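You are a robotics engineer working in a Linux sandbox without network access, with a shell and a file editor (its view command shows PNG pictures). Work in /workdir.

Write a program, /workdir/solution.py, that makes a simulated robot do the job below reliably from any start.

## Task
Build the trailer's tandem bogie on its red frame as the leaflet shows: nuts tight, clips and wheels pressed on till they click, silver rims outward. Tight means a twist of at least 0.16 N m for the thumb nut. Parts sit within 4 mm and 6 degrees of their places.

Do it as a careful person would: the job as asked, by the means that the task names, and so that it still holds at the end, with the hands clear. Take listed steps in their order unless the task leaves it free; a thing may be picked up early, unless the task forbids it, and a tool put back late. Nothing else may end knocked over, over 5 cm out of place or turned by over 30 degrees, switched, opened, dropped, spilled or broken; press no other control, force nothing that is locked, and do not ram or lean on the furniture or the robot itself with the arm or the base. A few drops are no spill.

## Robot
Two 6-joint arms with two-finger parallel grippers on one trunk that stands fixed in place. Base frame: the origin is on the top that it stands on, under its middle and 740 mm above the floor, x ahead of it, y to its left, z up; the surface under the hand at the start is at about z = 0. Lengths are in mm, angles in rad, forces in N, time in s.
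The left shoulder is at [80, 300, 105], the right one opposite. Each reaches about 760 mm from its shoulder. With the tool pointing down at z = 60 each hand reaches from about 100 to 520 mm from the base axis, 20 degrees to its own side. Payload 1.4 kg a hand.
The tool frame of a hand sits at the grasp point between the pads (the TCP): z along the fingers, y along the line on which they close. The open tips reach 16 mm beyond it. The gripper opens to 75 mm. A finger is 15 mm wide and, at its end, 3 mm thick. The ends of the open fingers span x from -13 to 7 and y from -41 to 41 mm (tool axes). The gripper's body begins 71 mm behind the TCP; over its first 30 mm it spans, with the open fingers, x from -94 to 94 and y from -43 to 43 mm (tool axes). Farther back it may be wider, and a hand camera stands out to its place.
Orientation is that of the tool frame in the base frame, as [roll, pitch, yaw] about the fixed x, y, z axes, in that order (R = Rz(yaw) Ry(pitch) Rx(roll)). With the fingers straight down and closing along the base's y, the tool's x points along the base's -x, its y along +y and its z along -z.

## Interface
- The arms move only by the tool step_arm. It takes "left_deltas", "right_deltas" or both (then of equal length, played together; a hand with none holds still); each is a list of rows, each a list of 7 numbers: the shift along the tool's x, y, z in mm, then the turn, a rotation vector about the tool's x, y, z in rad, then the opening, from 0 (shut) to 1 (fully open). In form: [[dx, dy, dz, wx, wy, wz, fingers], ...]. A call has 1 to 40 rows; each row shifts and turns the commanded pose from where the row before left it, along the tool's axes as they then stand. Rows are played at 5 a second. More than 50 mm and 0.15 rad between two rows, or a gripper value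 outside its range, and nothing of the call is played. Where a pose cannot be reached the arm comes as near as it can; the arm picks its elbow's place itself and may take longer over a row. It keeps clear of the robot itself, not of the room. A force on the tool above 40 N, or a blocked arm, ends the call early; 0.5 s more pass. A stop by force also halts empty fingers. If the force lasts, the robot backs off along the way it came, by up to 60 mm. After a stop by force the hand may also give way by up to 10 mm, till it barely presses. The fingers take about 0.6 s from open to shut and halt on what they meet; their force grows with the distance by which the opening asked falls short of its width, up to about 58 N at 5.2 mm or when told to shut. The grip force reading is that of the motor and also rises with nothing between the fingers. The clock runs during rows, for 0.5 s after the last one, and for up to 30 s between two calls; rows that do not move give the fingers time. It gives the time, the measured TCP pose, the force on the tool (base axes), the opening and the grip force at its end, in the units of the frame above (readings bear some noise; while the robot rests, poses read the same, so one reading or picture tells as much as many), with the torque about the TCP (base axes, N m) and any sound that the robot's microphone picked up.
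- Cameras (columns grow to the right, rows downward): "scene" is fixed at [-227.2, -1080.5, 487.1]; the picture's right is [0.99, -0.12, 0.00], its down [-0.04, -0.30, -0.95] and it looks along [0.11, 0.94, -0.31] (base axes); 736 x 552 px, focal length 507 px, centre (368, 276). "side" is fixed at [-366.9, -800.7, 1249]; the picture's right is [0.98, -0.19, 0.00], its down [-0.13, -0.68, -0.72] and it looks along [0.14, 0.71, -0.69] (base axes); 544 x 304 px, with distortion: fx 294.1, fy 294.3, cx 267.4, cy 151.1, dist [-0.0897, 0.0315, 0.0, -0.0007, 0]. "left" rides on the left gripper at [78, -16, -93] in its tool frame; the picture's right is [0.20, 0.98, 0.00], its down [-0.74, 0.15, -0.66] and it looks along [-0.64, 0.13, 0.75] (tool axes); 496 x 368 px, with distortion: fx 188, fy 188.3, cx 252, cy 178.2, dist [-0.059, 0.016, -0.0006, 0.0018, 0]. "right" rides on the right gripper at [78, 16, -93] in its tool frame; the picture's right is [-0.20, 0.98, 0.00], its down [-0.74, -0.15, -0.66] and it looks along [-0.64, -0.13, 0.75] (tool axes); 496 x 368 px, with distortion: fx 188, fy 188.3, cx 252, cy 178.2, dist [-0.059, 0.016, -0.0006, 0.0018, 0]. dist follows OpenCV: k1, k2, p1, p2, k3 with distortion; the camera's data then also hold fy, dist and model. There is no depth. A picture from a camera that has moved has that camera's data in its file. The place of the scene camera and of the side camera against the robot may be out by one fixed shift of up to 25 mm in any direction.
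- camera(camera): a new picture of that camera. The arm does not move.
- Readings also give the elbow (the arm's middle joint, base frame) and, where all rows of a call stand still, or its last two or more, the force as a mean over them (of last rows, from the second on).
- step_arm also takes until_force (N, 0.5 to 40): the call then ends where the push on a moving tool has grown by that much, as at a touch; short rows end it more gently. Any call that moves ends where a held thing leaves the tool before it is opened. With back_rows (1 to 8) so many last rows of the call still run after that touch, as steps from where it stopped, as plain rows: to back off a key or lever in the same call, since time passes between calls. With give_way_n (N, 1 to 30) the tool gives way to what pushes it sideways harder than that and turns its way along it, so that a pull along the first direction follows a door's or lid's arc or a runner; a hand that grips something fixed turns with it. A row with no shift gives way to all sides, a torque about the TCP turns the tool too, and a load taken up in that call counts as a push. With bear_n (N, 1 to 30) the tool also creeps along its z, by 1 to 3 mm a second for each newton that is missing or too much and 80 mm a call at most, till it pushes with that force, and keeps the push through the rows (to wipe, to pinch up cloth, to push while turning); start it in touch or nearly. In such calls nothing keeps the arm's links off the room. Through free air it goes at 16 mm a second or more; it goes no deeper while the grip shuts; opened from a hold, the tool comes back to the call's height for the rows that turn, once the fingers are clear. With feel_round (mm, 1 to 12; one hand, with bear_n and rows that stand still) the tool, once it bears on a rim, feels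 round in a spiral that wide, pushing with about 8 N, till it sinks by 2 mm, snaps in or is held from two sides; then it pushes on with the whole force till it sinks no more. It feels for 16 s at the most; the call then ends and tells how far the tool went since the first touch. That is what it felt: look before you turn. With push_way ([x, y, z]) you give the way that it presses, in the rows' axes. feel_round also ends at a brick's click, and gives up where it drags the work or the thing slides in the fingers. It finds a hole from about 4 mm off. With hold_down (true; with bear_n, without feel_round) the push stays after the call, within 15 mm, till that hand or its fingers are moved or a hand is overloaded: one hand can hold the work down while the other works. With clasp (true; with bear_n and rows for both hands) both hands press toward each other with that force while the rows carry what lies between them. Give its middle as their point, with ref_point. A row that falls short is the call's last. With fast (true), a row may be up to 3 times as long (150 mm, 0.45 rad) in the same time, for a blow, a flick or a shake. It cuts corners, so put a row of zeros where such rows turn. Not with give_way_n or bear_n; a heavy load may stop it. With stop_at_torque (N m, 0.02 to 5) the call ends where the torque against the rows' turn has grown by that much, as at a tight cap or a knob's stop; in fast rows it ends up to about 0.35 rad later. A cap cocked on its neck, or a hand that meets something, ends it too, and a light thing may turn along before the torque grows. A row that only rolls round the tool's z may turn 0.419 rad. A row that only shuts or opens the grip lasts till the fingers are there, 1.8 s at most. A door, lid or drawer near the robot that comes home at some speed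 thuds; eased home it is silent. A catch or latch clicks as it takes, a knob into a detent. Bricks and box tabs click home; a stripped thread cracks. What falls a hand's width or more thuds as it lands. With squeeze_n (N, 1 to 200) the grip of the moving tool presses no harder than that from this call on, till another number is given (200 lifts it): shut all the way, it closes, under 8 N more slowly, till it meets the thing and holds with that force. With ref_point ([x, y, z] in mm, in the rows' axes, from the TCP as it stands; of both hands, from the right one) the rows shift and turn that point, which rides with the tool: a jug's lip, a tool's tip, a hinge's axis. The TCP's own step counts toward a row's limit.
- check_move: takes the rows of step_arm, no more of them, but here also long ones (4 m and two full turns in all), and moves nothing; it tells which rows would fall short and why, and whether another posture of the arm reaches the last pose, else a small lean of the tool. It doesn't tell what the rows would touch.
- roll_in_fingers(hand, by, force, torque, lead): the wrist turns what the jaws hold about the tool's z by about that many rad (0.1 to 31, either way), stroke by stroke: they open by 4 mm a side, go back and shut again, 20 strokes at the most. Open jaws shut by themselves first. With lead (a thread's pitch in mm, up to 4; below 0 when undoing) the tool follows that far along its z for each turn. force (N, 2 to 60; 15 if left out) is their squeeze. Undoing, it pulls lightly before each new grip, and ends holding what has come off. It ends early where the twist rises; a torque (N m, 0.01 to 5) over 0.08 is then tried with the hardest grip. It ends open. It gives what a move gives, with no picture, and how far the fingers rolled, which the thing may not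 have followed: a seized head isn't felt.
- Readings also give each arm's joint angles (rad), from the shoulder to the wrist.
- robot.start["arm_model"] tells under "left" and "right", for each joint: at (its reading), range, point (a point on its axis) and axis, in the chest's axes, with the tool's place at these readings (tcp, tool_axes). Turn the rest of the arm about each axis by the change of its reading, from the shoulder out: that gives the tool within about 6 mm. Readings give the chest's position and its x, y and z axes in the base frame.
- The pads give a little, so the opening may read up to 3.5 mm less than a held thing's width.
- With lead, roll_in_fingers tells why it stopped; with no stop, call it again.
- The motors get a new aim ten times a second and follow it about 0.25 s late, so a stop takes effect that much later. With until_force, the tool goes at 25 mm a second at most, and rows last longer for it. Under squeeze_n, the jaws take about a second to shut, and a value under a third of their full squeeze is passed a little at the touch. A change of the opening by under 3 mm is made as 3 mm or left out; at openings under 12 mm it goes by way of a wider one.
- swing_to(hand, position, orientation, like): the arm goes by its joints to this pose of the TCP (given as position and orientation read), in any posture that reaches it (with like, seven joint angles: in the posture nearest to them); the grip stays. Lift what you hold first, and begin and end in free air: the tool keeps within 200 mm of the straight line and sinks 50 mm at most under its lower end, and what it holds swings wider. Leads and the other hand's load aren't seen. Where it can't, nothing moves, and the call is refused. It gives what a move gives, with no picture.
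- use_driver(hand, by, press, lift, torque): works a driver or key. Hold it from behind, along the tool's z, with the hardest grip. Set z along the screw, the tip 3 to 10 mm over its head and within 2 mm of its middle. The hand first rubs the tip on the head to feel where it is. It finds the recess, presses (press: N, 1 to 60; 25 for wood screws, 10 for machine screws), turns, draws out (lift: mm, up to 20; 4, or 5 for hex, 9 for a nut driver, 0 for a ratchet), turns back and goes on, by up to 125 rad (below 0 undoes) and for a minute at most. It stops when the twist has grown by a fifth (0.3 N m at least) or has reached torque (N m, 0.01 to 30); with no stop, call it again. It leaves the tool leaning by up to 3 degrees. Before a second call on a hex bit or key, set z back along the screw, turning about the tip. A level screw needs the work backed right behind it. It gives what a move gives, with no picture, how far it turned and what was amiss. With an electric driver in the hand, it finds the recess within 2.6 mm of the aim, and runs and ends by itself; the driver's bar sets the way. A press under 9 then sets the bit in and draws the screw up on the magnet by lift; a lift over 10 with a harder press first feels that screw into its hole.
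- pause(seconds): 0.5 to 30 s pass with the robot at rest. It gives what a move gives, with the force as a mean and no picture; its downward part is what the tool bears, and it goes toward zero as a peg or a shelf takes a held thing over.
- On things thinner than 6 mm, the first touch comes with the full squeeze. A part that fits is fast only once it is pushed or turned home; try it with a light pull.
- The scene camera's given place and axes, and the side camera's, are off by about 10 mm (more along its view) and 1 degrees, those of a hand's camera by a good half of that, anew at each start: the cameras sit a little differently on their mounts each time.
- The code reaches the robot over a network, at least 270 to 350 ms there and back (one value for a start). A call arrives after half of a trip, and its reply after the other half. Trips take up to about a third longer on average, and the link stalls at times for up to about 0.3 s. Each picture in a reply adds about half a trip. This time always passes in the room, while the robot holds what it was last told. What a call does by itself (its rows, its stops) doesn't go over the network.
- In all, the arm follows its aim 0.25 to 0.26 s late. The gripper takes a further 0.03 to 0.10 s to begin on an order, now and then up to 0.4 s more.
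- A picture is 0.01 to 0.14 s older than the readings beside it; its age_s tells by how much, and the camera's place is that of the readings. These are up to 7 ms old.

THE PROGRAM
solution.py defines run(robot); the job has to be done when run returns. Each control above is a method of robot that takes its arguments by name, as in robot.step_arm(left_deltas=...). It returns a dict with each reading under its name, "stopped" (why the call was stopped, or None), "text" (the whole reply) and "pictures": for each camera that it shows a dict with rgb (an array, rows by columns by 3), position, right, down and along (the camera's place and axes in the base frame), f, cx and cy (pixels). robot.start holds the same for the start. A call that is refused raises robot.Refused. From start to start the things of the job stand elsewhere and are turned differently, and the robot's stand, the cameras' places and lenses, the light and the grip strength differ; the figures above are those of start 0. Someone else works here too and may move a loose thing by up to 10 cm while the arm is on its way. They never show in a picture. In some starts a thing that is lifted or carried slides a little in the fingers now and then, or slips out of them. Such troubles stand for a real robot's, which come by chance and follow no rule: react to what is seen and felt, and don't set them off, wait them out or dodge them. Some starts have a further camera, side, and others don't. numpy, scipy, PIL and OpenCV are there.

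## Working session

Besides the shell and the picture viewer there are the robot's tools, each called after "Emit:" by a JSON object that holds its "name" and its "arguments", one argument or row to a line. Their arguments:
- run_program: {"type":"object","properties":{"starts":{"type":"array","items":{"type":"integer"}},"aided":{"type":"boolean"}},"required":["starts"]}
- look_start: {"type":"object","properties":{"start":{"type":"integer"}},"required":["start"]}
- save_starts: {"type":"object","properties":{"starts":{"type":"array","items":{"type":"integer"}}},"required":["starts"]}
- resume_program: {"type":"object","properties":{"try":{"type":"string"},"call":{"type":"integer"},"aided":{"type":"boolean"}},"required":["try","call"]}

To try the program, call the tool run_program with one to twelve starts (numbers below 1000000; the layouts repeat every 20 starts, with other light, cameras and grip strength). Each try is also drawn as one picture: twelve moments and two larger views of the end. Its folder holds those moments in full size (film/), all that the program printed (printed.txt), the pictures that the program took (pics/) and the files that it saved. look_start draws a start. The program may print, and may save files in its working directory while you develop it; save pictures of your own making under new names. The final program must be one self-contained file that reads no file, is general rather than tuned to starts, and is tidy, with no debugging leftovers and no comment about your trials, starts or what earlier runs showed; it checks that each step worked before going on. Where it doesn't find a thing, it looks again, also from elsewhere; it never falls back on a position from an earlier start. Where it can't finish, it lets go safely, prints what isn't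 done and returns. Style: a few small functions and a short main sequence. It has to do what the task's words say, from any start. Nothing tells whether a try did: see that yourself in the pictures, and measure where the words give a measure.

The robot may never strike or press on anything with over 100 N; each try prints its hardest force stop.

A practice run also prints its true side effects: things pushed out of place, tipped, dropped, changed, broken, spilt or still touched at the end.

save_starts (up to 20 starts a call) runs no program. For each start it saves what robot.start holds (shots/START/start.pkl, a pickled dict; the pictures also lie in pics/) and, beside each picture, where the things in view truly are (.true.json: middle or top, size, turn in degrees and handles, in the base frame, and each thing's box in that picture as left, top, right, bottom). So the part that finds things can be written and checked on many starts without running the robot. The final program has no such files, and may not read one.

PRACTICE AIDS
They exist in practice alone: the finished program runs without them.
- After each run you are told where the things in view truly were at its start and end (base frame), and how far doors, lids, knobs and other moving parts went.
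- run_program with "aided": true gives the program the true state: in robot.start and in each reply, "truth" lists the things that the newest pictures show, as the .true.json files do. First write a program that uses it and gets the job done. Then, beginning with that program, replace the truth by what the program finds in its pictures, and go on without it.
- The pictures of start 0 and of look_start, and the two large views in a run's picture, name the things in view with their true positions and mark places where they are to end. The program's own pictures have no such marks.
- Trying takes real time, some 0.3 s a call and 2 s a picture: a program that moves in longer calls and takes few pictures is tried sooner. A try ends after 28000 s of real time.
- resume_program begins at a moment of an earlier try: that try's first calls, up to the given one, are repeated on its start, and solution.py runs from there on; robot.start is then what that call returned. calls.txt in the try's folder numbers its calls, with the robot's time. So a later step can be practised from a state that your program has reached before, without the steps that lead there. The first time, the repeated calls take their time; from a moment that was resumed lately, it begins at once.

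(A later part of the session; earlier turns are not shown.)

```bash
cd /workdir; cat src/j_steps.py
```

```text
# ---------------------------------------------------------------- looking, picking, mounting

def look_round(bench, arm, point, radius, sides):
    """Pictures of a place from about these sides."""
    bench.use(arm)
    views = []
    for side in sides:
        tool = viewpoint(bench, arm, point, radius, unit(Z + side), views)
        with shunning(bench, arm, tool):
            arm.travel(bench.room(), tool, None if arm.part else WIDEST)
        views.append(arm.look())
    return views


@contextmanager
def shunning(bench, arm, tool):
    """Keeps the arm away, from now on, from a pose at which a step goes wrong."""
    try:
        yield
    except Trouble:
        bench.shunned.append((arm, tool))
        raise


def lose(bench, part):
    """Gives up what was known of a part's place."""
    bench.parts.remove(part)
    bench.last_seen = place(part.pose) * [1, 1, 0] if part.quality >= SURE else None
    for arm in bench.arms:
        arm.part = None if arm.part is part else arm.part
    raise Trouble(f"the {part.kind.name} isn't where it was")


def dismiss(bench, part):
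    """Takes what looked like a part for something else."""
    bench.mistaken.append((WASHER.shape, part.pose))
    lose(bench, part)


def search(bench, kind):
    """Looks for a missing part: round where it was last seen, or else over the whole table."""
    point, bench.last_seen = bench.last_seen, None
    if point is not None:
        views = look_round(bench, bench.nearest_arm(point), point, 140, (.5 * Y, -.5 * Y, -.5 * X, .5 * X))
    else:
        views, bench.standard = [], max(bench.standard - .025, .42)
        for arm in bench.arms:
            bench.use(arm)
            for q in mirrored(arm, SURVEY + RNG.uniform(-4, 4, SURVEY.shape) * [1, 0, 0, 0, 0, 1] * DEG):
                with suppress(Trouble):
                    arm.travel(bench.room(), arm.tool(q), 0)
                views.append(arm.look())
    bench.search(kind, views)
    bench.forget([(kind.shape, part.pose) for part in bench.loose(kind)])
    log("searched", kind.name, [(show(part.pose), round(part.quality, 2)) for part in bench.loose(kind)])  #D
    if point is None and not bench.loose(kind):
        bench.mistaken = []


def inspect(bench, arm, part):
    """Takes a part's pose from close by."""
    kind, point = part.kind, place(part.pose)
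    side = unit(part.pose[:3, 2 if kind is WHEEL else 0] * [1, 1, 0] + .01 * Y) * (1.3 if kind is WHEEL else .8)
    inward = np.cross(Z, side) * np.sign(np.cross(side, Z) @ point)
    sides = (side, -side, inward) if kind.shape.radius < 20 else (side, -side)
    views, screens = look_round(bench, arm, point, kind.shape.radius, sides), bench.near(point, part)
    found = Part(kind, *presence(kind.shape, part.pose, views, screens, doubts((2, 2, .3), (.2, .2, 3))))
    if kind is not WHEEL or found.quality < .45:
        studied = study(part, views, screens)
        found = found if kind is WHEEL and found.quality > studied.quality - .1 else studied
    log("inspect", kind.name, arm.side, show(found.pose), round(found.quality, 2), place(found.pose) - point)  #D
    at_seat = (length(place(bench.frame @ kind.seats[bench.free_seats(kind)]) - place(found.pose)) < 20).any()
    as_expected = part.quality >= SURE and length(place(found.pose) - point) < 8
    least = .3 if as_expected else .42 if at_seat or kind is WHEEL else bench.standard
    if not distinct([found], [] if at_seat else bench.things(part), least):
        dismiss(bench, part)
    part.pose = found.pose @ FLIP if kind is WHEEL and found.pose[:3, 2] @ part.pose[:3, 2] < 0 else found.pose
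    if kind is WHEEL:
        turn_silver_up(part, views, screens)
        if part.silver < .4:
            turn_silver_up(part, look_round(bench, arm, point, 90, (3 * side, -3 * side)), screens)
    part.quality = max(part.quality, found.quality)
    part.seen_by.append(arm)


def pick(bench, arm, part, tool, grasp):
    """Grips a loose part."""
    kind, grip, screens = part.kind, inv(part.pose) @ tool, bench.near(place(part.pose), part)
    hover = shift(max(apply(part.pose, kind.shape.corners)[:, 2].max() + 28 - tool[2, 3], 25) * Z) @ tool
    arm.travel(bench.room(), hover, grasp.width + CLEARANCE)
    arm.settle(hover, 2)
    for view in views_of(place(part.pose), [arm.look()], screens, 1):
        doubt = doubts((1.5, 1.5, .6), (.5, .5, .1 if kind.round and abs(part.pose[2, 2]) > .9 else 2))
        T, quality = presence(kind.shape, part.pose, [view], screens, doubt)
        log("hover", kind.name, round(quality, 2), difference(T, part.pose)[:3], difference(T, part.pose)[3:] / DEG, show(tool))  #D
        if quality > .3:
            part.pose, tool = T, T @ grip
        elif not part.tries:
            part.tries = 1
            raise Trouble(f"the {kind.name} has moved")
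    left = arm.creep(tool, -Z, 7)
    if left > kind.play[0]:
        raise Trouble("the fingers met something")
    arm.settle(shift(max(left, 0) * Z) @ tool, 1.2, 3)
    planned = inv(grip @ shift(PAD) @ turn(X, -grasp.slant) @ shift(-PAD))
    held = nudge(planned, difference(inv(arm.pose) @ part.pose, inv(grip)) * [1, 0, 1, 0, 1, 0])
    arm.grip(0)
    log("gripped", round(left, 1), arm.opening, difference(held, planned)[:3])  #D
    if not grasp.width - (9 if grasp.slant else 4) < arm.opening < grasp.width + 1.5:
        if kind is AXLE and grasp.width < arm.opening < 15:
            part.pose, part.seen_by = part.pose @ turn(Z, 30 * DEG), [arm]
        arm.grip(grasp.width + CLEARANCE)
        raise Trouble(f"the grip on the {kind.name} is wrong")
    arm.part, arm.held, arm.taken, arm.grasp = part, held, held, grasp
    part.tries, part.quality = 0, 1


def fetch(bench, kind):
    """Picks up the next part of a kind; returns the arm that holds it."""
    while bench.loose(kind):
        part, arm, tool, grasp = choose_pick(bench, kind)
        if tool is None:
            part.tries += 1
            if part.tries > 2:
                dismiss(bench, part)
        elif arm in part.seen_by:
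            bench.use(arm)
            part.seen_by = []
            with shunning(bench, arm, tool):
                pick(bench, arm, part, tool, grasp)
            return arm
        inspect(bench, arm, part)
    raise Trouble(f"no {kind.name} is to be seen")


def seek_frame(bench, arm):
    """Takes the frame's pose anew, from several sides."""
    views = look_round(bench, arm, place(bench.frame), 170, (.5 * Y, -.5 * Y, -.5 * X))
    bogie, rough = bench.bogie(), find_frame(views)
    starts = [bench.frame, rough if rough[:3, 0] @ bench.frame[:3, 0] > 0 else rough @ turn(Z, np.pi)]
    starts += [climb(bogie, T, views, doubts((8, 8, 2), (2, 2, 4))) for T in starts]
    fits = [refine([(bogie, view) for view in views], T, doubts((9, 9, .5), (.2, .2, 4)), lying(*T[:2, 3], heading(T[:, 0])),
                   (7, 5, 4, 3, 2, 2), load_of(arm)) for T in starts]
    T, share, _ = max(fits, key=lambda fit: fit[1])
    log("sought", [round(fit[1], 2) for fit in fits], difference(T, bench.frame)[:3], difference(T, bench.frame)[3:] / DEG)  #D
    if share > .35:
        bench.frame_sought = bench.step
        if length(difference(T, bench.frame) / doubts((4, 4, 20), (20, 20, 1.5))) > 1:
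            bench.move_frame(lying(*T[:2, 3], heading(T[:, 0])))


def load_of(arm):
    return [(arm.part.kind.shape, arm.pose @ arm.held)] if arm.part else []


def locate_frame(bench, arm, view):
    """The frame's pose as this picture has it; where that is in doubt, the frame is sought anew."""
    sightings, doubt = [(bench.bogie(), view)], doubts((3, 3, 1.2), (.3, .3, 1.5))
    screens = load_of(arm) + [(p.kind.shape, p.pose) for p in bench.parts if not p.checked and p is not arm.part
                              and length(place(p.pose) - place(bench.frame)) < 230]
    T, share, _ = refine(sightings, bench.frame, doubt, None, (6, 4, 3, 2), screens)
    if share < .62:
        starts = [T, *nudge(bench.frame, box((-6, 0, 6), (-6, 0, 6)) @ np.eye(6)[:2])]
        T, share = best_fit(sightings, starts, doubt, bench.frame, screens, .006)
    move = difference(T, bench.frame) * [1, 1, 0, 0, 0, 1]
    log("frame", round(share, 2), difference(T, bench.frame)[:3], difference(T, bench.frame)[3:] / DEG)  #D
    if share < .43 + .17 * ramp(length(move / doubts(1, .5)), 4, 8) and bench.step > bench.frame_sought + 1:
        seek_frame(bench, arm)
        raise Trouble("the frame may have moved")
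    bench.move_frame(nudge(bench.frame, move * .7 * ramp(share, .5, .65)))
    return T if share > .4 else bench.frame


def reach_in(bench, arm, grip, opening, play=4):
    """Lowers the hand to a tool pose that is given from the frame; returns the frame's pose as the hand sees it."""
    bench.use(arm)
    over = shift(max(88 - grip[2, 3], 24) * Z)
    with shunning(bench, arm, bench.frame @ grip):
        arm.travel(bench.room(), over @ bench.frame @ grip, opening)
        frame = locate_frame(bench, arm, arm.look())
        arm.settle(over @ frame @ grip)
        if arm.creep(frame @ grip, -Z, 5) > play:
            raise Trouble("the fingers met something")
    return frame


def make_room(bench):
    """Drags the bare frame a little way, if the wheels would have no room where it stands."""
    site = choose_site(bench)
    if site is not None:
        arm, grip = choose_hold(bench, site)
        reach_in(bench, arm, grip, 28)
        arm.grip(0)
        grip = inv(bench.frame) @ arm.pose
        left = arm.creep(site @ grip, unit(place(site @ grip) - place(arm.pose)), 8)
        arm.relax()
        T = arm.pose @ inv(grip)
        log("dragged", round(left, 1), arm.opening, arm.force, difference(T, site)[:3], difference(T, site)[3:] / DEG)  #D
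        bench.move_frame(lying(*T[:2, 3], heading(T[:, 0])))
        arm.grip(28)
        seek_frame(bench, arm)


def measure_load(arm, view):
    """Takes from a picture how the part sits in the fingers; a small one's distance counts in full once it has slid."""
    shape, own, near = arm.part.kind.shape, copy(view), np.arange(-6, 7, 3)
    own.pose = arm.mount
    starts = [climb(shape, arm.held, [own], doubts((3, .2, 2), (.1, 7, .1))), *shift(box(near, [0], near)) @ arm.held]
    toll = .012 if shape is WHEEL.shape else .02
    T, share = best_fit([(shape, own)], starts, doubts((3, .3, 3), (.5, 3, .5)), arm.held, toll=toll)
    log("load", round(share, 2), difference(T, arm.held)[:3], difference(T, arm.held)[3:] / DEG, arm.opening)  #D
    slide, sight = place(T) - place(arm.taken), unit(place(T) - place(arm.mount))
    trust = max(ramp(shape.radius, 0, 45), ramp(length(np.cross(slide, sight)), 1.5, 3))
    arm.held = shift((trust - 1) * (slide @ sight) * sight) @ T


def check_load(bench, arm, gone=False):
    """Notices when the part has left the fingers."""
    if arm.part and (gone or arm.opening < 4):
        arm.part.pose = arm.pose @ arm.held
        lose(bench, arm.part)


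def let_go(bench, arm):
    part, arm.part = arm.part, None
    arm.relax()
    part.pose = arm.pose @ arm.held
    arm.grip(arm.grasp.width + CLEARANCE)
    return part


def lay_down(bench, arm):
    """Lets go just above the table, where the part comes to rest."""
    part = let_go(bench, arm)
    part.pose = levelled(part.kind, part.pose)
    arm.rise(bench.room())


def set_down(bench, arm, tool):
    """Lays the held part on the table, to be gripped anew."""
    kind, hover = arm.part.kind, shift(25 * Z) @ tool
    arm.travel(bench.room(), hover)
    check_load(bench, arm)
    measure_load(arm, arm.look())
    arm.settle(hover, 2)
    lowest = min(bottom(kind.shape, tool @ arm.held), apply(tool, finger_points(arm.grasp.width + CLEARANCE))[:, 2].min())
    arm.creep(shift(-(lowest + 1) * Z) @ tool, -Z, 4)
    lay_down(bench, arm)


def lies_flat(part):
    return part.kind is WHEEL and abs(part.pose[2, 2]) > .75


def stand_up(bench, wheel):
    """Stands a flat wheel on its tread. It is too wide to be gripped, but wedges between the open fingers."""
    arm, tool, tipping = choose_tipping(bench, wheel)
    bench.use(arm)
    wheel.seen_by = []
    with shunning(bench, arm, tool):
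        arm.travel(bench.room(), shift(35 * Z) @ tool, WIDEST)
        arm.settle(shift(35 * Z) @ tool, 1.5)
        if arm.creep(tool, -Z, 7) > 5:
            raise Trouble("the fingers met something")
        arm.settle(tool, 1.2, 3)
        arm.creep(tool @ shift(13 * X), tool[:3, 0], 3)
        arm.grip(0, 12)
        log("wedged", arm.opening)  #D
        arm.part, arm.held, arm.grasp = wheel, inv(tool @ shift(9 * X)) @ wheel.pose, Grip(WIDEST, False, 0)
        arm.taken, wheel.bound = arm.held, bench.free_seats(WHEEL)[0]
        arm.travel(bench.room(), tipping[0])
        check_load(bench, arm)
    arm.follow(arm.solved(tipping[1:]))
    lay_down(bench, arm)


def line_up(bench, arm, goal, away):
    """Holds the part off its goal on the frame, by pictures of both; returns the tool pose for the goal."""
    tool = bench.frame @ goal @ inv(arm.held)
    for _ in range(3):
        arm.settle(shift(away) @ tool, 1.5)
        check_load(bench, arm)
        view = arm.look()
        measure_load(arm, view)
        tool, before = locate_frame(bench, arm, view) @ goal @ inv(arm.held), tool
        if length(place(tool) - place(before)) < 4:
            break
    return tool


FEELS = (0, 2.2, -2.2), (0, 4.4, -4.4, 2j, -2j), (0, 3 + 2j, 3 - 2j, -3 + 2j, -3 - 2j, 6.6, -6.6)
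CLIP_FEELS = (0, 1 + 1.3j, 1 - 1.3j), (0, 2, 2.6j, -2.6j), (0, 2 + 2j, 2 - 2j, -2, 4j, -4j)


def lead_in(bench, arm, seat, tool):
    """Brings the held part on to its seat as far as it goes without force, feeling for the way if need be.

    It feels mostly along the line of sight; a clip, which must keep its place along the axle, feels across that."""
    kind, goal = arm.part.kind, inv(bench.frame) @ tool @ arm.held
    raised = length(place(goal) - place(kind.seats[seat]))
    out, reach = unit(entry(kind, bench.frame @ goal)), kind.entry - raised
    arm.travel(bench.room(), shift(out * reach) @ tool)
    for offsets in CLIP_FEELS if kind is CLIP else FEELS:
        tool, back = line_up(bench, arm, goal, out * reach), reach
        sight = place(tool @ arm.held) - place(tool @ arm.mount)
        across = unit(np.cross({CLIP: -goal[0, 3] * bench.frame[:3, 0], WHEEL: -sight}.get(kind, sight), out))
        for offset in offsets:
            aimed = shift(offset.real * np.cross(out, across) + offset.imag * across) @ tool
            arm.settle(shift(out * back) @ aimed)
            left = arm.creep(aimed, -out, 3)
            log("led in", kind.name, seat, offset, round(left + raised, 1), difference(arm.pose, aimed)[:3], arm.force, show(tool))  #D
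            if left + raised < kind.play[1]:
                return
            arm.relax()
            back = min(left + 6, reach)
            if all(arm.creep(shift(out * (back + more)) @ aimed, out, 3 + more) > 3 + more for more in (0, 5)):
                log("caught")  #D
                return
        arm.creep(shift(out * reach) @ tool, out, 6)
    arm.grasp = arm.grasp._replace(mounts=False)
    raise Trouble(f"the {kind.name} doesn't go on")


def deliver(bench, arm):
    """Takes the held part to its seat, or to a stop on the way."""
    seat, tool = choose_drop(bench, arm)
    with shunning(bench, arm, tool):
        if seat is None:
            return set_down(bench, arm, tool)
        arm.sounds = ""
        lead_in(bench, arm, seat, tool)
    part = let_go(bench, arm)
    part.seat, part.tries, part.fast = seat, 0, "snap" in arm.sounds
    bench.move_frame(bench.frame)


# ---------------------------------------------------------------- fastening and checking

def meets_twist(arm, path, torque):
    """Turns the hand along a path; returns whether a twist of that much stopped it."""
    try:
        arm.follow(path, stop_at_torque=torque)
    except Trouble as trouble:
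        if "torque" not in str(trouble):
            raise
        return True
    return False


def screw(bench, nut):
    """Turns a nut down its stud, stroke by stroke, and at last slowly with a hard grip; returns whether it is tight."""
    arm, tools = choose_stroke(bench, nut)
    grips, down, wide = inv(bench.frame) @ shift(2 * Z) @ tools, False, NUT.widths[0] + CLEARANCE
    for stroke in range(8 * 48 // len(tools) + 2):
        if stroke % 4 == 0:
            tools = reach_in(bench, arm, grips[0], wide) @ grips
        path = arm.solved(tools)
        arm.settle(tools[0], 1.2, 3)
        arm.grip(0, 200 if down else 20)
        if arm.opening < 18:
            arm.grip(wide)
            return False
        slowly = np.linspace(path[:-1], path[1:], 4, axis=1)[:6, 1:].reshape(-1, 6)
        opening, start = arm.opening, arm.pose  #D
        stopped = meets_twist(arm, slowly, .3) if down else meets_twist(arm, path[1:], .15)
        log("stroke", down, stopped, round(length(untwist(inv(start) @ arm.pose)[3:]) / DEG), opening, arm.opening, arm.torque, arm.force, difference(arm.pose @ shift(PAD), start @ shift(PAD))[:3])  #D
        arm.relax()
        arm.grip(wide)
        if down and stopped:
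            return True
        down = stopped
        arm.follow(path[length(path - arm.q).argmin()::-1])
    return False


def press(bench, clip):
    """Presses a clip home with the shut fingertips, harder and harder; returns whether it clicked."""
    arm, grip = choose_press(bench, clip)
    arm.sounds = ""
    tool = reach_in(bench, arm, shift(-5 * Z) @ grip, 0, 10) @ shift(-5 * Z) @ grip
    for force in (22, 28, 33, 37, 44):
        if "snap" not in arm.sounds and length(difference(arm.pose @ shift(TIP), tool @ shift(TIP))[:3]) < 8:
            log("press", force, difference(arm.pose @ shift(TIP), tool @ shift(TIP))[:3], arm.force)  #D
            with suppress(Trouble):
                arm.press(-force * Z, TIP)
    log("pressed", difference(arm.pose @ shift(TIP), tool @ shift(TIP))[:3], arm.sounds)  #D
    return "snap" in arm.sounds


def pinch(bench, wheel):
    """Presses a wheel home between the fingers, against the spring; returns whether it clicked."""
    arm, grip = choose_pinch(bench, wheel)
    arm.sounds = ""
    reach_in(bench, arm, grip, WIDEST)
    for squeeze in (25, 25, 35, 35, 45, 45, 200, 200):
        if "snap" not in arm.sounds:
            arm.grip(0, squeeze)
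            log("pinched", squeeze, arm.opening, arm.sounds)  #D
    arm.grip(WIDEST)
    return "snap" in arm.sounds


FASTENINGS = {NUT: screw, CLIP: press, WHEEL: pinch}


def sits(bench, part, seat, view, slack):
    """Whether a picture shows a part within some slack of its seat, rather than farther out or elsewhere."""
    kind, screens = part.kind, bench.near(place(seat), part)
    poses = shift(np.outer([*range(0, slack + 1, 3), slack + 6], unit(entry(kind, seat)))) @ seat
    *within, (_, beyond) = fits = [presence(kind.shape, T, [view], screens, doubts(1.5, 1.5)) for T in poses]
    log("SEATED", kind.name, part.seat, *[(round(float(q), 2), difference(T, seat)[:3].round().tolist()) for T, q in fits])  #D
    return any(quality > max(.48 if kind in (WASHER, CLIP) else .34, beyond - .06) and length(difference(T, expected) / doubts((5, 5, 3.5), 6)) < 1
               for (T, quality), expected in zip(within, poses))


def check_seated(bench, part, slack):
    """Looks whether a part sits on its seat, in doubt from two more sides; if not, it is loose."""
    arm, kind = bench.busy, part.kind
    arm.rise(bench.room())
    for side in (None, .7 * bench.frame[:3, 0], -.7 * bench.frame[:3, 0]):
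        view = arm.look() if side is None else look_round(bench, arm, place(part.pose), kind.shape.radius, [side])[0]
        if sits(bench, part, locate_frame(bench, arm, view) @ kind.seats[part.seat], view, slack):
            return
    if not part.fast:
        part.seat = None
        raise Trouble(f"the {kind.name} isn't on its seat")


def secure(bench, part):
    """Fastens a part that has been put on, if need be, and checks it. A clip that doesn't click at once is put on anew."""
    fasten = FASTENINGS.get(part.kind)
    if fasten and not part.fast and part.tries < 3:
        if part.tries:
            check_seated(bench, part, 6)
        part.tries += .5
        part.fast, part.tries = fasten(bench, part), part.tries + .5
        if not part.fast:
            part.seat = None if part.kind is CLIP and part.tries < 2 else part.seat
            raise Trouble(f"the {part.kind.name} isn't fast")
    check_seated(bench, part, 0)
    part.checked = True


# ---------------------------------------------------------------- the job

def advance(bench, kind):
    """Takes the next step with the parts of a kind."""
    if bench.busy and bench.busy.part:
        return deliver(bench, bench.busy)
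    for part in sorted(bench.parts, key=lambda part: KINDS.index(part.kind)):
        if part.seat is not None and not part.checked:
            return secure(bench, part)
    if bench.last_seen is not None or not bench.loose(kind):
        search(bench, kind)
    for wheel in filter(lies_flat, bench.loose(kind)):
        if wheel.tries < 6:
            wheel.tries += bool(wheel.seen_by)
            return stand_up(bench, wheel) if wheel.seen_by else inspect(bench, bench.nearest_arm(place(wheel.pose)), wheel)
    deliver(bench, fetch(bench, kind))


def recover(bench, arm, trouble):
    """Takes the strain off an arm after a step has gone wrong, and lifts it clear."""
    with suppress(Trouble):
        arm.relax()
        check_load(bench, arm, "left the tool" in str(trouble))
    with suppress(Trouble):
        if not arm.part and arm.fingers < arm.opening - 2:
            arm.grip(arm.opening + CLEARANCE)
        arm.rise(bench.room())


def heed_pop(bench, arm):
    """After a pop, the clip nearest to the hand has to be pressed home again."""
    point, arm.popped = arm.popped, None
    clips = [part for part in bench.parts if part.kind is CLIP and part.fast]
    if point is not None and clips:
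        clip = min(clips, key=lambda clip: length(place(clip.pose) - point))
        clip.fast, clip.checked, clip.tries = False, False, 1
        log("POPPED", clip.seat)  #D


def attempt(bench, step, *arguments):
    """Takes a step; returns whether it worked."""
    bench.step += 1
    checkpoint(bench, (bench.unfinished() or [WHEEL])[0])  #D
    try:
        step(bench, *arguments)
        return True
    except Exception as trouble:
        log("TROUBLE", trouble, *([] if isinstance(trouble, Trouble) else ["CRASH", traceback.format_exc()]))  #D
        if isinstance(trouble, NoRoom):
            bench.trim()
        if bench.busy:
            recover(bench, bench.busy, trouble)
        troubled()  #D
        return False
    finally:
        for arm in bench.arms:
            heed_pop(bench, arm)


def check_rims(bench):
    """Looks at the wheels from both sides of the bogie; one that shows its dark side doesn't count as done."""
    for wheels in WHEEL.seats.reshape(2, 2, 4, 4):
        T = bench.frame @ wheels.mean(0)
        view = look_round(bench, bench.nearest_arm(place(T)), place(T), 130, [3 * T[:3, 2]])[0]
        for part in bench.parts:
            if part.kind is WHEEL and part.checked and part.pose[:3, 2] @ T[:3, 2] > 0:
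                log("rim", part.seat, round(shine(part.pose, view, []), 2))  #D
                part.fast = part.fast and shine(part.pose, view, []) > -.2


def withdraw(bench):
    """Lays down what is still held, and parks the arms."""
    arm = bench.busy
    if arm and arm.part:
        arm.grasp = arm.grasp._replace(mounts=False)
        deliver(bench, arm)
    bench.use(None)


def run(robot):
    bench = Bench(robot)
    any(attempt(bench, make_room) for _ in range(3))
    while bench.unfinished() and bench.step < 110:
        attempt(bench, advance, bench.unfinished()[0])
    attempt(bench, check_rims)
    any(attempt(bench, withdraw) for _ in range(5))
    undone = bench.unfinished() + [part.kind for part in bench.parts if part.kind in FASTENINGS and not part.fast]
    print("Not done: " + ", ".join(kind.name + "s" for kind in KINDS if kind in undone) if undone else "The bogie is built.")
```

```bash
cd /workdir; cat src/e_finding.py src/h_bench.py
```

```text
# ---------------------------------------------------------------- finding the parts

SURE = .5


class Part:
    def __init__(self, kind, pose, quality=1):
        self.kind, self.pose, self.quality = kind, pose, quality
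        self.seat = self.bound = None
        self.seen_by, self.silver, self.tries, self.fast, self.checked = [], 0, 0, False, False


def bottom(shape, T):
    return apply(T, shape.corners)[..., 2].min(-1)


def upright(kind, T):
    """For a round part that doesn't lie flat, the same pose with its y axis as steep as it gets."""
    return T @ turn(Z, np.arctan2(-T[2, 0], T[2, 1])) if kind.round and abs(T[2, 2]) < .9 else T


def levelled(kind, T):
    """The nearest pose in which the part stands square on the table."""
    T = upright(kind, T)
    k = abs(T[2, :3]).argmax()
    axis = np.cross(T[:3, k] * np.sign(T[2, k]), Z)
    T = nudge(T, np.r_[0, 0, 0, unit(axis) * np.arcsin(length(axis))])
    return shift(-bottom(kind.shape, T) * Z) @ T


def views_of(point, views, screens, most):
    """The nearest views that show a point."""
    seeing = [view for view in views if view.clear.ravel()[view.cells(apply(inv(view.pose), [point]))[0]]
              and not any(shape.hides(place(inv(T) @ view.pose), apply(inv(T), [point]))[0] for shape, T in screens)]
    far = np.array([length(place(view.pose) - point) for view in seeing])
    return [seeing[k] for k in np.argsort(far)[:most] if far[k] < 2 * far.min()]


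def plausibility(kind, T):
    """Less than 1 for a part that leans, lies in an unusual way, or at the table's borders, where dark things abound."""
    usual = (1 if abs(upright(kind, T)[2, :3]).max() > .9999 else .94) * (1 if kind.round or T[2, 2] > .7 else .97)
    inland = 1 - .3 * ramp(max(-440 - T[1, 3], T[1, 3] - 560, 120 - T[0, 3]), 0, 50)
    return usual * inland * ramp(bottom(kind.shape, T), -12, -4)


def presence(shape, T, views, screens, doubt, expected=None):
    """Fits a pose that is nearly known; returns it with how well edges and paints agree."""
    T, share, _ = refine([(shape, view) for view in views], T, doubt, expected, (4, 3, 2, 2), screens)
    return T, share ** .6 * max(likeness(shape, T[None], views)[0] / len(views), 0) ** .4


def fit_pose(kind, T, views, screens, leaning):
    """Fits a loose part's pose from near T, square on its support or free to lean."""
    level = levelled(kind, T)
    T = upright(kind, T) if leaning else shift(place(T) - place(level)) @ level
    T, quality = presence(kind.shape, T, views, screens, doubts((9, 9, 2), (6, 6, 20) if leaning else (.01, .01, 20)), level)
    return Part(kind, upright(kind, T), quality * plausibility(kind, T))


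def polish(part, views, screens):
    """Fits a part again from poses round its own, lest the fit rest on wrong edges."""
    for size in (3, 1.5):
        starts = nudge(part.pose, RNG.standard_normal((8, 6)) * doubts((size, size, size / 2), (0, 0, size)))
        part = surest([part, *(fit_pose(part.kind, T, views, screens, False) for T in starts)])
    return part


def agreement(part, views, screens):
    """How well a pose agrees with the views if each of them may be out by a little."""
    shape, total = part.kind.shape, 0
    for view in views:
        T = climb(shape, part.pose, [view], doubts(.8, (.1, .1, 1)), 4, 48)
        share = refine([(shape, view)], T, doubts(1, (.1, .1, 2)), None, (3, 2, 2), screens)[1]
        total += share ** .4 * max(likeness(shape, T[None], [view])[0], 0) ** .6
    return total / len(views) * plausibility(part.kind, part.pose)


def study(part, views, screens):
    """The best fit of a part in close views: first of its place, then of the way that it lies there."""
    kind, radius = part.kind, part.kind.shape.radius
    part = surest(examine(kind, place(part.pose), views, screens, 6 + radius / 8, [part.pose]))
    rivals = [part, *examine(kind, place(part.pose), views, screens, radius / 6)]
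    rivals += [polish(rival, views, screens) for rival in rivals[:len(kind.rests) + 1]]
    way = max(rivals, key=lambda rival: agreement(rival, views, screens)).pose
    return surest(rival for rival in rivals if abs(abs(rival.pose[2, 2]) - abs(way[2, 2])) < .01
                  and (kind.round or rival.pose[:3, 2] @ way[:3, 2] > .99))


def surest(parts):
    return max(parts, key=lambda part: part.quality)


def best_guess(kind, rests, point, spread, views, lean=0):
    """The pose near a point or on the table under it, resting in a given way, in which the paints fit best; and how well."""
    count = 200 if kind.shape.radius < 20 and not lean else 600
    poses = turn(Y, RNG.uniform(-lean, lean, count)) @ np.array(rests)[RNG.integers(len(rests), size=count)]
    x, y, z = (point + RNG.uniform(-spread, spread, (count, 3)) * [1, 1, .5]).T
    floor = -bottom(kind.shape, poses)
    z = np.where(np.arange(count) % 2, z.clip(floor - 4), floor + RNG.choice([0, 0, 8], count))
    poses = lying(x, y, RNG.uniform(0, 2 * np.pi, count), z) @ poses
    T = poses[likeness(kind.shape, poses, views[:4]).argmax()]
    step = np.clip(spread / 3, 1.2, 8)
    T = climb(kind.shape, T, views, doubts((step, step, min(step, 3)), (10 * lean, 10 * lean, 10)), 7, 64)
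    return T, likeness(kind.shape, T[None], views)[0] / len(views)


def examine(kind, point, views, screens, spread, guesses=()):
    """Fits of a part that lies in any pose near a point; first those in which it rests square."""
    guesses = [*guesses, *(best_guess(kind, [rest], point, spread, views)[0] for rest in kind.rests)]
    square = [fit_pose(kind, T, views, screens, False) for T in guesses]
    guesses = [part.pose for part in square] + [best_guess(kind, kind.rests, point, spread, views, 1)[0] for _ in range(2)]
    guesses = [climb(kind.shape, T, views, doubts(2 + kind.shape.radius / 25, (16, 16, 5)), 9, 96) for T in guesses]
    return square + [fit_pose(kind, T, views, screens, True) for T in guesses]


SEARCHED = np.stack(np.meshgrid(np.arange(50., 700, 4), np.arange(-560., 640, 4), [0], indexing="ij"), -1)[:, :, 0]


def hot_spots(kind, views, floor, free, most):
    """Where, in the free cells of a floor of some height, the views agree on a patch of the part's paint."""
    points = (SEARCHED + (place(levelled(kind, kind.rests[0])) + (floor + 3) * Z)).astype(np.float32)
    total, weight = 0, 1e-6
    for view in views:
        seen = apply(inv(view.pose).astype(np.float32), points)
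        cells = view.cells(seen)
        w = view.clear.ravel()[cells] / (seen ** 2).sum(-1)
        total, weight = total + w * (view.maps[kind.paint].ravel()[cells] + 100.) / 200, weight + w
    blur, share = np.ptp(kind.shape.corners, axis=0).min() / 12 + .5, total / weight * free
    evidence = cv2.GaussianBlur(share, (0, 0), blur) - cv2.GaussianBlur(share, (0, 0), 4 * blur)
    reach = int(kind.shape.radius / 8) * 2 + 3
    peaks = (evidence == cv2.dilate(evidence, np.ones((reach, reach)))) & (evidence > .04)
    return list(points[peaks][np.argsort(-evidence[peaks])][:most].astype(float))


def find_parts(kind, views, others, most, perches=()):
    """The parts of a kind that the views show on the table or on some perches, the surest first.

    Others and perches are the (shape, pose) of known things."""
    screens, tops = [(shape, T) for shape, T in others if shape.radius > 40], widened(stamp(perches), 25)
    bare = above(widened(stamp([(shape, T) for shape, T in others if shape is not FRAME]), 4), SEARCHED) == 0
    spots, rough, found = hot_spots(kind, views, 0, bare, 30), [], []
    for floor in (30, 52) if perches else ():
        spots += hot_spots(kind, views, floor, above(tops, SEARCHED) < 0, 8)
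    for point in spots:
        seeing = views_of(point, views, screens, 6)
        for _ in range(3 if len(seeing) > 1 else 0):
            T, fit = best_guess(kind, kind.rests, point, kind.shape.radius * .55, seeing)
            rough.append(Part(kind, T, fit * plausibility(kind, T)))
    for k, part in enumerate(distinct(rough, others, .17)[:24]):
        seeing = views_of(place(part.pose), views, screens, 8)
        if seeing and (k < most + 5 or len(distinct(found, others, SURE)) < most):
            found.append(surest(examine(kind, place(part.pose), seeing, screens, kind.shape.radius / 5)))
    resting = [part for part in found if above(tops, apply(part.pose, kind.shape.corners)).min() < 30]
    return distinct(resting, others, .33)[:most]


def distinct(parts, others, least):
    """Those parts of some quality that lie neither in a known thing nor in a surer part."""
    kept = []
    for part in sorted(parts, key=lambda part: -part.quality):
        shape, taken = part.kind.shape, others + [(other.kind.shape, other.pose) for other in kept]
        if part.quality > least and not any(overlap(shape, part.pose, *other) for other in taken):
            kept.append(part)
    return kept


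def overlap(shape, T, other, pose):
    """Whether a good part of one body lies within another."""
    if length(place(T) - place(pose)) < min(shape.radius, other.radius) / 2:
        return True
    return (other.depth(apply(inv(pose) @ T, shape.skin(400)[0])) > -1.5).mean() > .2


HUB, TYRE = lathe((9, 13), (13, 13), (17, 13), sides=16), lathe((27, 13), (31, 13))


def shine(T, view, screens):
    """A picture's evidence that the hub on a wheel's +z side is the silver one, by how it stands out from the tyre."""
    facing, tones = unit(place(inv(T) @ view.pose))[2], []
    for points in apply(T, HUB), apply(T, TYRE):
        cells = view.cells(apply(inv(view.pose), points))
        seen = view.clear.ravel()[cells] & (points[:, 2] > min(T[2, 3] - 24, 24))
        for shape, pose in screens:
            seen &= ~shape.hides(place(inv(pose) @ view.pose), apply(inv(pose), points), -3)
        if seen.sum() < 25:
            return 0
        tones.append(np.log(view.rgb.reshape(-1, 3)[cells[seen]].mean(1) + 6))
    contrast = np.percentile(tones[0], 80) - np.median(tones[1])
    return ramp(facing, .25, .55) * np.clip(contrast - min(.1 + 1.05 * facing, .8), -.4, .4)


def turn_silver_up(part, views, screens):
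    """Turns a wheel's pose so that its z points out of the silver rim, by these views and, less so, by earlier ones."""
    evidence = sum(shine(part.pose, view, screens) - shine(part.pose @ FLIP, view, screens) for view in views)
    log("shine", round(evidence, 2), round(part.silver, 2), show(part.pose))  #D
    evidence += min(part.silver, 1) * .6
    part.pose, part.silver = part.pose if evidence >= 0 else part.pose @ FLIP, abs(evidence)
# ---------------------------------------------------------------- what is known of the table

SURVEY = np.array([[20, -20, 110, 80, -5, -10], [45, 25, 65, 75, 0, -80], [45, -15, 115, 80, 30, -110],
                   [-20, -30, 120, 65, 0, -80], [-35, -5, 95, 80, 0, -85], [-25, 5, 90, 75, -10, 65],
                   [-40, -15, 85, 80, -45, 90], [-45, 5, 105, 80, -55, 100], [-15, 15, 90, 70, -45, 90],
                   [25, 0, 110, 55, -35, 100], [35, 20, 75, 75, -10, 100]]) * DEG
PARK = np.array([-70, -20, 112, 80, 0, 0]) * DEG


def mirrored(arm, q):
    """The right arm's joint angles as they are for this arm."""
    return q * [-arm.sign, 1, 1, 1, -arm.sign, -arm.sign]


def retire(arm):
    """Parks an arm that is high over the table."""
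    with suppress(Trouble):
        arm.follow(mirrored(arm, np.array([SURVEY[0], PARK])))


def survey(arm):
    """Pictures of the arm's half of the table, the first three with open fingers."""
    views = []
    for k, q in enumerate(SURVEY):
        arm.fingers = WIDEST * (1 if k < 3 else .5 if k < 4 else 0)
        with suppress(Trouble):
            arm.follow([mirrored(arm, q)])
        views.append(arm.look())
    retire(arm)
    return views


class Bench:
    """The arms, the frame, the parts and the heights of everything else."""

    def __init__(self, robot):
        self.arms = Arm(robot, "left"), Arm(robot, "right")
        retire(self.arms[1])
        self.take_in(survey(self.arms[0]) + survey(self.arms[1]))

    def take_in(self, views):
        """Calibrates the arms by the frame, then better by the parts as well, and finds everything."""
        for arm in self.arms:
            measure_fingers(arm, [view for view in views if view.arm is arm])
        self.shunned, self.mistaken, self.busy, self.last_seen = [], [], None, None
        self.step, self.frame_sought, self.standard, self.margin = 0, -2, SURE, 6
        self.frame, = calibrate(self.arms, views, [(FRAME, find_frame(views))], (doubts(20, 4), doubts(6, 1), doubts(0, 0)))
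        self.take_stock(views, (AXLE, SPRING, CLIP, NUT))
        marks = self.things(*[part for part in self.parts if part.kind is WHEEL or part.quality < SURE])
        self.frame = calibrate(self.arms, views, marks, (doubts(3, 1), doubts(0, 0)))[0]
        self.take_stock(views, 2 * (WHEEL, AXLE, SPRING, CLIP, NUT, WASHER))
        self.terrain = carve(views)
        self.forget(self.things())
        open_up(self.terrain)
        cradles = [(CRADLE, lying(*wheel.pose[:2, 3], heading(wheel.pose[:, 2]))) for wheel in self.loose(WHEEL)]
        self.terrain = np.maximum(self.terrain, stamp(cradles))
        for part in self.parts:  #D
            log("found", part.kind.name, show(part.pose), round(part.quality, 2), round(part.silver, 2))  #D

    def take_stock(self, views, kinds):
        """Finds the cradled wheels, and then the parts of some kinds."""
        self.parts = []
        for pair in find_parts(PAIR, views, self.things(), 2):
            middle = shift(CRADLE_FLOOR * Z) @ levelled(PAIR, pair.pose)
            self.parts += [Part(WHEEL, middle @ shift(z * Z), pair.quality + .1) for z in CRADLED]
            log("pair", show(pair.pose), round(pair.quality, 2))  #D
        for kind in kinds:
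            self.search(kind, views)

    def forget(self, things):
        """Takes known things and their shadows out of the terrain."""
        for shape, T in things:
            shadow = widened(stamp([(shape, T)]), 20 if shape is WHEEL.shape else 14 if shape is FRAME else 7)
            self.terrain[(shadow > 0) & np.isin(self.terrain, LEVELS)] = 0

    def trim(self):
        """Gives up a little of the margin that tall things have in the terrain."""
        if self.margin:
            self.terrain = np.where(self.terrain > 40, cv2.erode(self.terrain, np.ones((5, 5))), self.terrain)
            self.margin -= 2

    def things(self, *but):
        carried = [arm.part for arm in self.arms] + list(but)
        return [(FRAME, self.frame)] + [(part.kind.shape, part.pose) for part in self.parts if part not in carried]

    def room(self, *but):
        return Room(self.terrain, self.things(*but))

    def near(self, point, but=None):
        """The known things that may hide something near a point."""
        return [(shape, T) for shape, T in self.things(but) if length(place(T) - point) < shape.radius + 90]

    def bogie(self):
        """The frame with the parts that are known to sit on it."""
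        return Assembly([(FRAME, SAME)] + [(p.kind.shape, p.kind.seats[p.seat]) for p in self.parts if p.checked])

    def unfinished(self):
        return [kind for kind in KINDS if sum(p.kind is kind and p.checked for p in self.parts) < len(kind.seats)]

    def loose(self, kind):
        return [part for part in self.parts if part.kind is kind and part.seat is None]

    def free_seats(self, kind):
        return [k for k in range(len(kind.seats)) if not any(p.kind is kind and p.seat == k for p in self.parts)]

    def search(self, kind, views):
        """Adds as many of the missing parts of a kind as the views show; surer ones oust doubtful ones."""
        doubtful = [part for part in self.parts if part.quality < SURE]
        wanted = len(kind.seats) - sum(part.kind is kind and part not in doubtful for part in self.parts)
        perches = [(FRAME, self.frame)] if self.step else []
        found = find_parts(kind, views, self.things(*doubtful) + self.mistaken, wanted, perches) if wanted else []
        kept = distinct(found + doubtful, [], 0)
        spare = [part for part in kept if part.kind is kind][wanted:]
        self.parts = [part for part in self.parts if part not in doubtful] + [part for part in kept if part not in spare]
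        for part in self.loose(WHEEL):
            if not part.silver:
                turn_silver_up(part, views, self.near(place(part.pose), part))

    def nearest_arm(self, point):
        return min(self.arms, key=lambda arm: length(place(arm.base) - point))

    def use(self, arm):
        """Parks the other arm."""
        if self.busy not in (None, arm):
            room = self.room()
            self.busy.rise(room)
            self.busy.follow(self.busy.route(room, mirrored(self.busy, PARK)))
        self.busy = arm

    def move_frame(self, T):
        self.frame = T
        for part in self.parts:
            if part.seat is not None:
                part.pose = T @ part.kind.seats[part.seat]
```

```bash
cd /workdir; cat src/g_motion.py; cat dev/build.py; cat dev/ftest.py
```

```text
# ---------------------------------------------------------------- moving

class Trouble(Exception):
    """A step didn't work."""


class NoRoom(Trouble):
    """The hand can't get to where it is needed."""


STIFFNESS = np.array([80, 80, 80, 10, 10, 10]) * 1000
PLAY = np.array([.25, .72, .6, .5, .47, .36]) * DEG
PARKED = np.array([[60, -300, 0], [40, -230, 360]])
POLE = (0 * Z, np.array([-84, 0, 400]), 43), (0 * Z, 42 * Z, 78)
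HAND_CORNERS = np.array([(x, y * s, z) for x, y, z in ((-77, 44, -68), (-2, 51, -76), (0, 43, 0), (-44, 0, -172))
                         for s in (-1, 1)])
RISES = np.array([0, 2, 6, 12, 20, 30, 45, 60, 80, 100, 125])


def subdivided(path):
    """The joint angles along a path, near enough to one another for a row each."""
    out = [path[:1]]
    for a, b in zip(path, path[1:]):
        poses = forward(np.linspace(a, b, 9))
        steps = 8 * untwist(inv(poses[:-1]) @ poses[1:])
        rows = max(length(steps[:, :3]).max() / 35, length(steps[:, 3:]).max() / .14, abs(b - a).max() / .14)
        out.append(np.linspace(a, b, int(rows) + 2)[1:])
    return np.concatenate(out)


class Arm(Mechanism):
    """One arm of the robot. Friction leaves each joint behind its aim, so the aim leads by the joint's play."""

    def __init__(self, robot, side):
        super().__init__(side)
        self.robot, self.fingers, self.sounds, self.play = robot, WIDEST, "", PLAY
        self.part = self.held = self.taken = self.grasp = self.popped = None
        self.note(robot.start)
        self.aim = self.read

    @property
    def pose(self):
        return self.tool(self.q)

    def note(self, reply):
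        self.read, self.q = self.read_joints(reply)
        self.opening, self.force, self.torque = (reply[f"{self.side}_{key}"] for key in ("opening", "force", "wrist_torque"))
        self.listen(reply)

    def listen(self, reply):
        """Gathers the sounds; a pop that isn't from pulling at a clip is noted with the hand's place."""
        heard = str(reply.get("heard", ""))
        self.sounds += heard
        if "pop" in heard and not (self.part and self.part.kind is CLIP):
            self.popped = place(self.pose)

    def command(self, aims, **options):
        """Takes the motors' aim through these joint angles."""
        aims = np.clip(aims, LOWER + .015, UPPER - .015)
        poses = forward(subdivided(np.array([self.aim, *aims])))
        rows = np.c_[untwist(inv(poses[:-1]) @ poses[1:]), np.full(len(poses) - 1, self.fingers / WIDEST)]
        for k in range(0, len(rows), 40):
            try:
                reply = self.robot.step_arm(**{self.side + "_deltas": rows[k:k + 40].tolist()}, **options)
            except self.robot.Refused as refusal:
                raise Trouble(refusal)
            self.note(reply)
            if reply["stopped"] or "out of reach" in reply["text"] or "now the measured" in reply["text"]:
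                self.aim_here(reply)
                raise Trouble(reply["stopped"] or "the arm fell short")
        self.aim = aims[-1]

    def aim_here(self, reply):
        """After a stop the motors' aim isn't known, so it is set to where the arm stands."""
        self.aim = self.read
        position, orientation, like = (reply[f"{self.side}_{key}"] for key in ("position", "orientation", "joint angles"))
        with suppress(self.robot.Refused):
            self.note(self.robot.swing_to(hand=self.side, position=position, orientation=orientation, like=like))
        log("resync", difference(forward(self.read), forward(self.aim))[:3], leeway(self.read) / DEG)  #D

    def follow(self, path, **options):
        """Takes the joints through these angles, and learns their play from those that end on the move."""
        lead, aims = self.aim - self.read, []
        for before, q in zip([self.q, *path], path):
            way = np.sign(q - before)
            sag = lead - lead.clip(-1.3 * self.play, 1.3 * self.play)
            moving = sag + way * np.maximum(way * (lead - sag), .75 * self.play)
            lead = np.where(abs(q - before) > .07 * DEG, moving, sag + .7 * (lead - sag))
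            aims.append(q + self.read - self.q + lead)
        self.command(aims, **options)
        play = (way * (self.aim - self.read)).clip(0, 3 * PLAY)
        self.play = self.play + .08 * (play - self.play) * (way * (self.q - before) > .6 * DEG)
        log("play", self.side, (self.play / DEG).round(2).tolist(), np.where(way * (self.q - before) > .6 * DEG, way * (self.aim - self.read) / DEG, np.nan).round(2).tolist(), way, level=4)  #D

    def relax(self):
        """Stops pressing."""
        self.command(np.linspace(self.aim, self.read, 4)[1:])

    def grip(self, opening, squeeze=200):
        self.fingers = min(opening, WIDEST)
        self.command([self.aim], squeeze_n=squeeze)

    def look(self):
        reply = self.robot.camera(camera=self.side)
        self.listen(reply)
        keep_picture(self, reply)  #D
        return View(self, reply["pictures"][self.side], self.q, self.opening)

    def solved(self, T):
        q = self.joints(T)
        if (leeway(q) < 0).any():
            raise Trouble("a pose is out of reach")
        return q

    def settle(self, T, within=.8, tries=6):
        """Corrects till the pads are where a tool pose puts them."""
        gaps = [np.inf] * 2
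        for _ in range(tries):
            miss = difference(self.pose @ shift(PAD), T @ shift(PAD))
            gaps.append(length(miss[:3]))
            if gaps[-1] < within and length(miss[3:]) < within * DEG:
                break
            if gaps[-1] > max(8, .7 * gaps[-3]):
                raise Trouble("the hand is held up")
            self.follow([self.solved(T)])
        log("settle", _, miss[:3], miss[3:] / DEG, level=2)  #D

    def creep(self, T, way, step):
        """Goes straight along a direction to a tool pose, by small steps till it stalls; returns what is left."""
        left, limit = [np.inf] * 3 + [(place(T) - place(self.pose)) @ way], min(way @ self.force, 0) - 17
        while left[-1] > .7 and left[-1] < left[-4] - 1 and way @ self.force > limit:
            self.follow([self.solved(shift(-way * max(left[-1] - step, 0)) @ T)])
            left.append((place(T) - place(self.pose)) @ way)
            log("creep", round(left[-1], 1), difference(self.pose, T)[:3] + way * left[-1], self.force, level=3)  #D
        return left[-1]

    def press(self, force, point):
        """Pushes with a point of the tool by a force that grows, stays a while and goes again."""
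        rates = place((self.tool(self.q + np.eye(6) * 1e-4) - self.pose) @ shift(point)) * 1e4
        self.command(self.read + np.outer([.2, .4, .55, .7, .8, .9, 1, 1, 1, 1, .7, .4, .15, 0], rates @ force / STIFFNESS))

    def folding(self, q):
        """The cost of the hand's coming near its own arm, the parked one or the camera's pole, or over its shoulder."""
        poses = [self.base @ T for T in chain(q + self.errors[:6])]
        points = apply(poses[-1], np.r_[HAND_CORNERS, [place(self.mount) - 21 * Z]])
        shoulder, elbow = place(poses[1])[..., None, :], place(poses[2])[..., None, :]
        rods = [(shoulder, elbow, 66), (shoulder * [1, 1, 0], shoulder - 35 * Z, 87), (*PARKED * [1, self.sign, 1], 90), *POLE]
        gap = np.min([to_segment(points, a, b) - radius for a, b, radius in rods], 0).min(-1)
        tucked = ramp(q[..., 2], 120 * DEG, 126 * DEG) * ramp(q[..., 3], 72 * DEG, 79 * DEG)
        outward = place(inv(poses[0]) @ poses[4])[..., 0]
        return ((12 - gap).clip(0) / 4) ** 2 + 8 * tucked + (130 - outward).clip(0)

    def strain(self, tools, rise=30):
        """What it costs to take these tool poses and to rise from them; infinite out of reach."""
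        q = self.joints(tools)
        margin = np.minimum(leeway(q), leeway(self.joints(shift(rise * Z) @ tools)))
        cost = 4 * ramp(margin, 18 * DEG, 3 * DEG) ** 2 + 6 * (1 + tools[..., 2, 2]) + self.folding(q)
        return np.where(margin > 3 * DEG, cost + 4 * ramp(-self.sign * tools[..., 1, 3], 60, 260), np.inf)

    def extent(self):
        """Points on the hand and on what it holds, in the tool frame."""
        load = [apply(self.held, self.part.kind.shape.skin(150)[0])] if self.part else []
        return np.concatenate([finger_points(max(self.opening, self.fingers))[::2], BODY_POINTS, *load]).astype(np.float32)

    def riser(self, room, T):
        """The joint angles straight up from a tool pose, till the hand is clear or the arm reaches no higher."""
        needed = 20 - above(room.berth, apply(T, self.extent())).min()
        q = self.joints(shift(RISES[:np.searchsorted(RISES, needed) + 1, None] * Z) @ T)
        return q[np.cumprod(leeway(q) > 2 * DEG) > 0]

    def route_costs(self, room, corners):
        """What it costs to go from corner to corner by the joints: for the length, and for coming near to things."""
        q = np.concatenate([np.linspace(corners[:, k], corners[:, k + 1], n, axis=1) for k, n in enumerate((9, 26, 9))], 1)
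        points = apply(self.tool(q).astype(np.float32), self.extent())
        near, wide, berth = ((24 - above(heights, points).min(-1)).clip(0, 60) for heights in (room.near, room.wide, room.berth))
        risk = (near ** 2 + wide ** 2) / 20 + berth / 2 + 3 * self.folding(q)
        strides = length(np.diff(points[:, :, ::20], axis=1)).max(-1)
        return ((risk[:, 1:] + risk[:, :-1]) * strides).sum(1) / 400 + abs(np.diff(corners, axis=1)).sum((1, 2)) / 2

    def route(self, room, end):
        """A way by the joints, bent as far as the room asks."""
        corners = np.linspace(self.q, end, 7)[[0, 1, 5, 6]]
        upward = -abs(RNG.standard_normal((48, 2, 6))) * [0, 1, 1, 1, 0, 0]
        for bends in (upward, *RNG.standard_normal((4, 48, 2, 6)) * [[[[.6]]], [[[.4]]], [[[.3]]], [[[.2]]]]):
            tries = corners + np.pad(bends * np.linspace(0, .5, 48)[:, None, None], ((0, 0), (1, 1), (0, 0)))
            tries[:, 1:3] = tries[:, 1:3].clip(LOWER + .06, UPPER - .06)
            corners = tries[self.route_costs(room, tries).argmin()]
        log("route", round(self.route_costs(room, corners[None])[0], 1), level=2)  #D
        return corners[1:]

    def rise(self, room):
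        path = self.riser(room, self.pose)[1:]
        if len(path):
            self.follow(path)

    def travel(self, room, T, opening=None):
        """Goes straight up, over everything, and straight down to a tool pose."""
        self.solved(T)
        self.rise(room)
        self.fingers = self.fingers if opening is None else min(opening, WIDEST)
        down = np.r_[[self.joints(T)], self.riser(room, T)[1:]][::-1]
        self.follow([*self.route(room, down[0]), down[0], *down])
        log("arrived", round(length(place(self.pose) - place(T))), level=2)  #D
        if length(place(self.pose) - place(T)) > 28:
            raise Trouble("the hand is held up")
import glob,sys,re
parts=[open(f).read().strip('\n') for f in sorted(glob.glob('/workdir/src/*.py'))]
txt='\n\n\n'.join(parts)+'\n'
clean=''.join(l for l in txt.splitlines(True) if not l.rstrip().endswith('#D'))
dbg=open('/workdir/dev/debug.py').read()
open('/workdir/dev/sol.py','w').write(txt+dbg)
if 'final' in sys.argv: open('/workdir/solution.py','w').write(clean)
if 'dev' in sys.argv: open('/workdir/solution.py','w').write(txt+dbg)
from st import *
K={k.name:k for k in KINDS}
def t(run,a,b_,kind,keep=False):
    P=pics(run); V=[view(run,c) for c in P if a<=c<=b_]; b=state(run,a); 
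    if not keep: b.mistaken=[]
    n=len(b.parts); t0=time.time(); b.search(K[kind],V)
    print(run,a,len(V),[(show(p.pose),round(p.quality,2)) for p in b.loose(K[kind])],round(time.time()-t0))
t('045_start52',168,177,'leaf spring'); t('045_start52',178,227,'leaf spring'); t('045_start52',228,277,'leaf spring')
t('045_start47',1689,1697,'clip'); t('045_start47',1698,1746,'clip'); t('045_start47',591,599,'axle'); t('045_start51',1328,1336,'clip')
```

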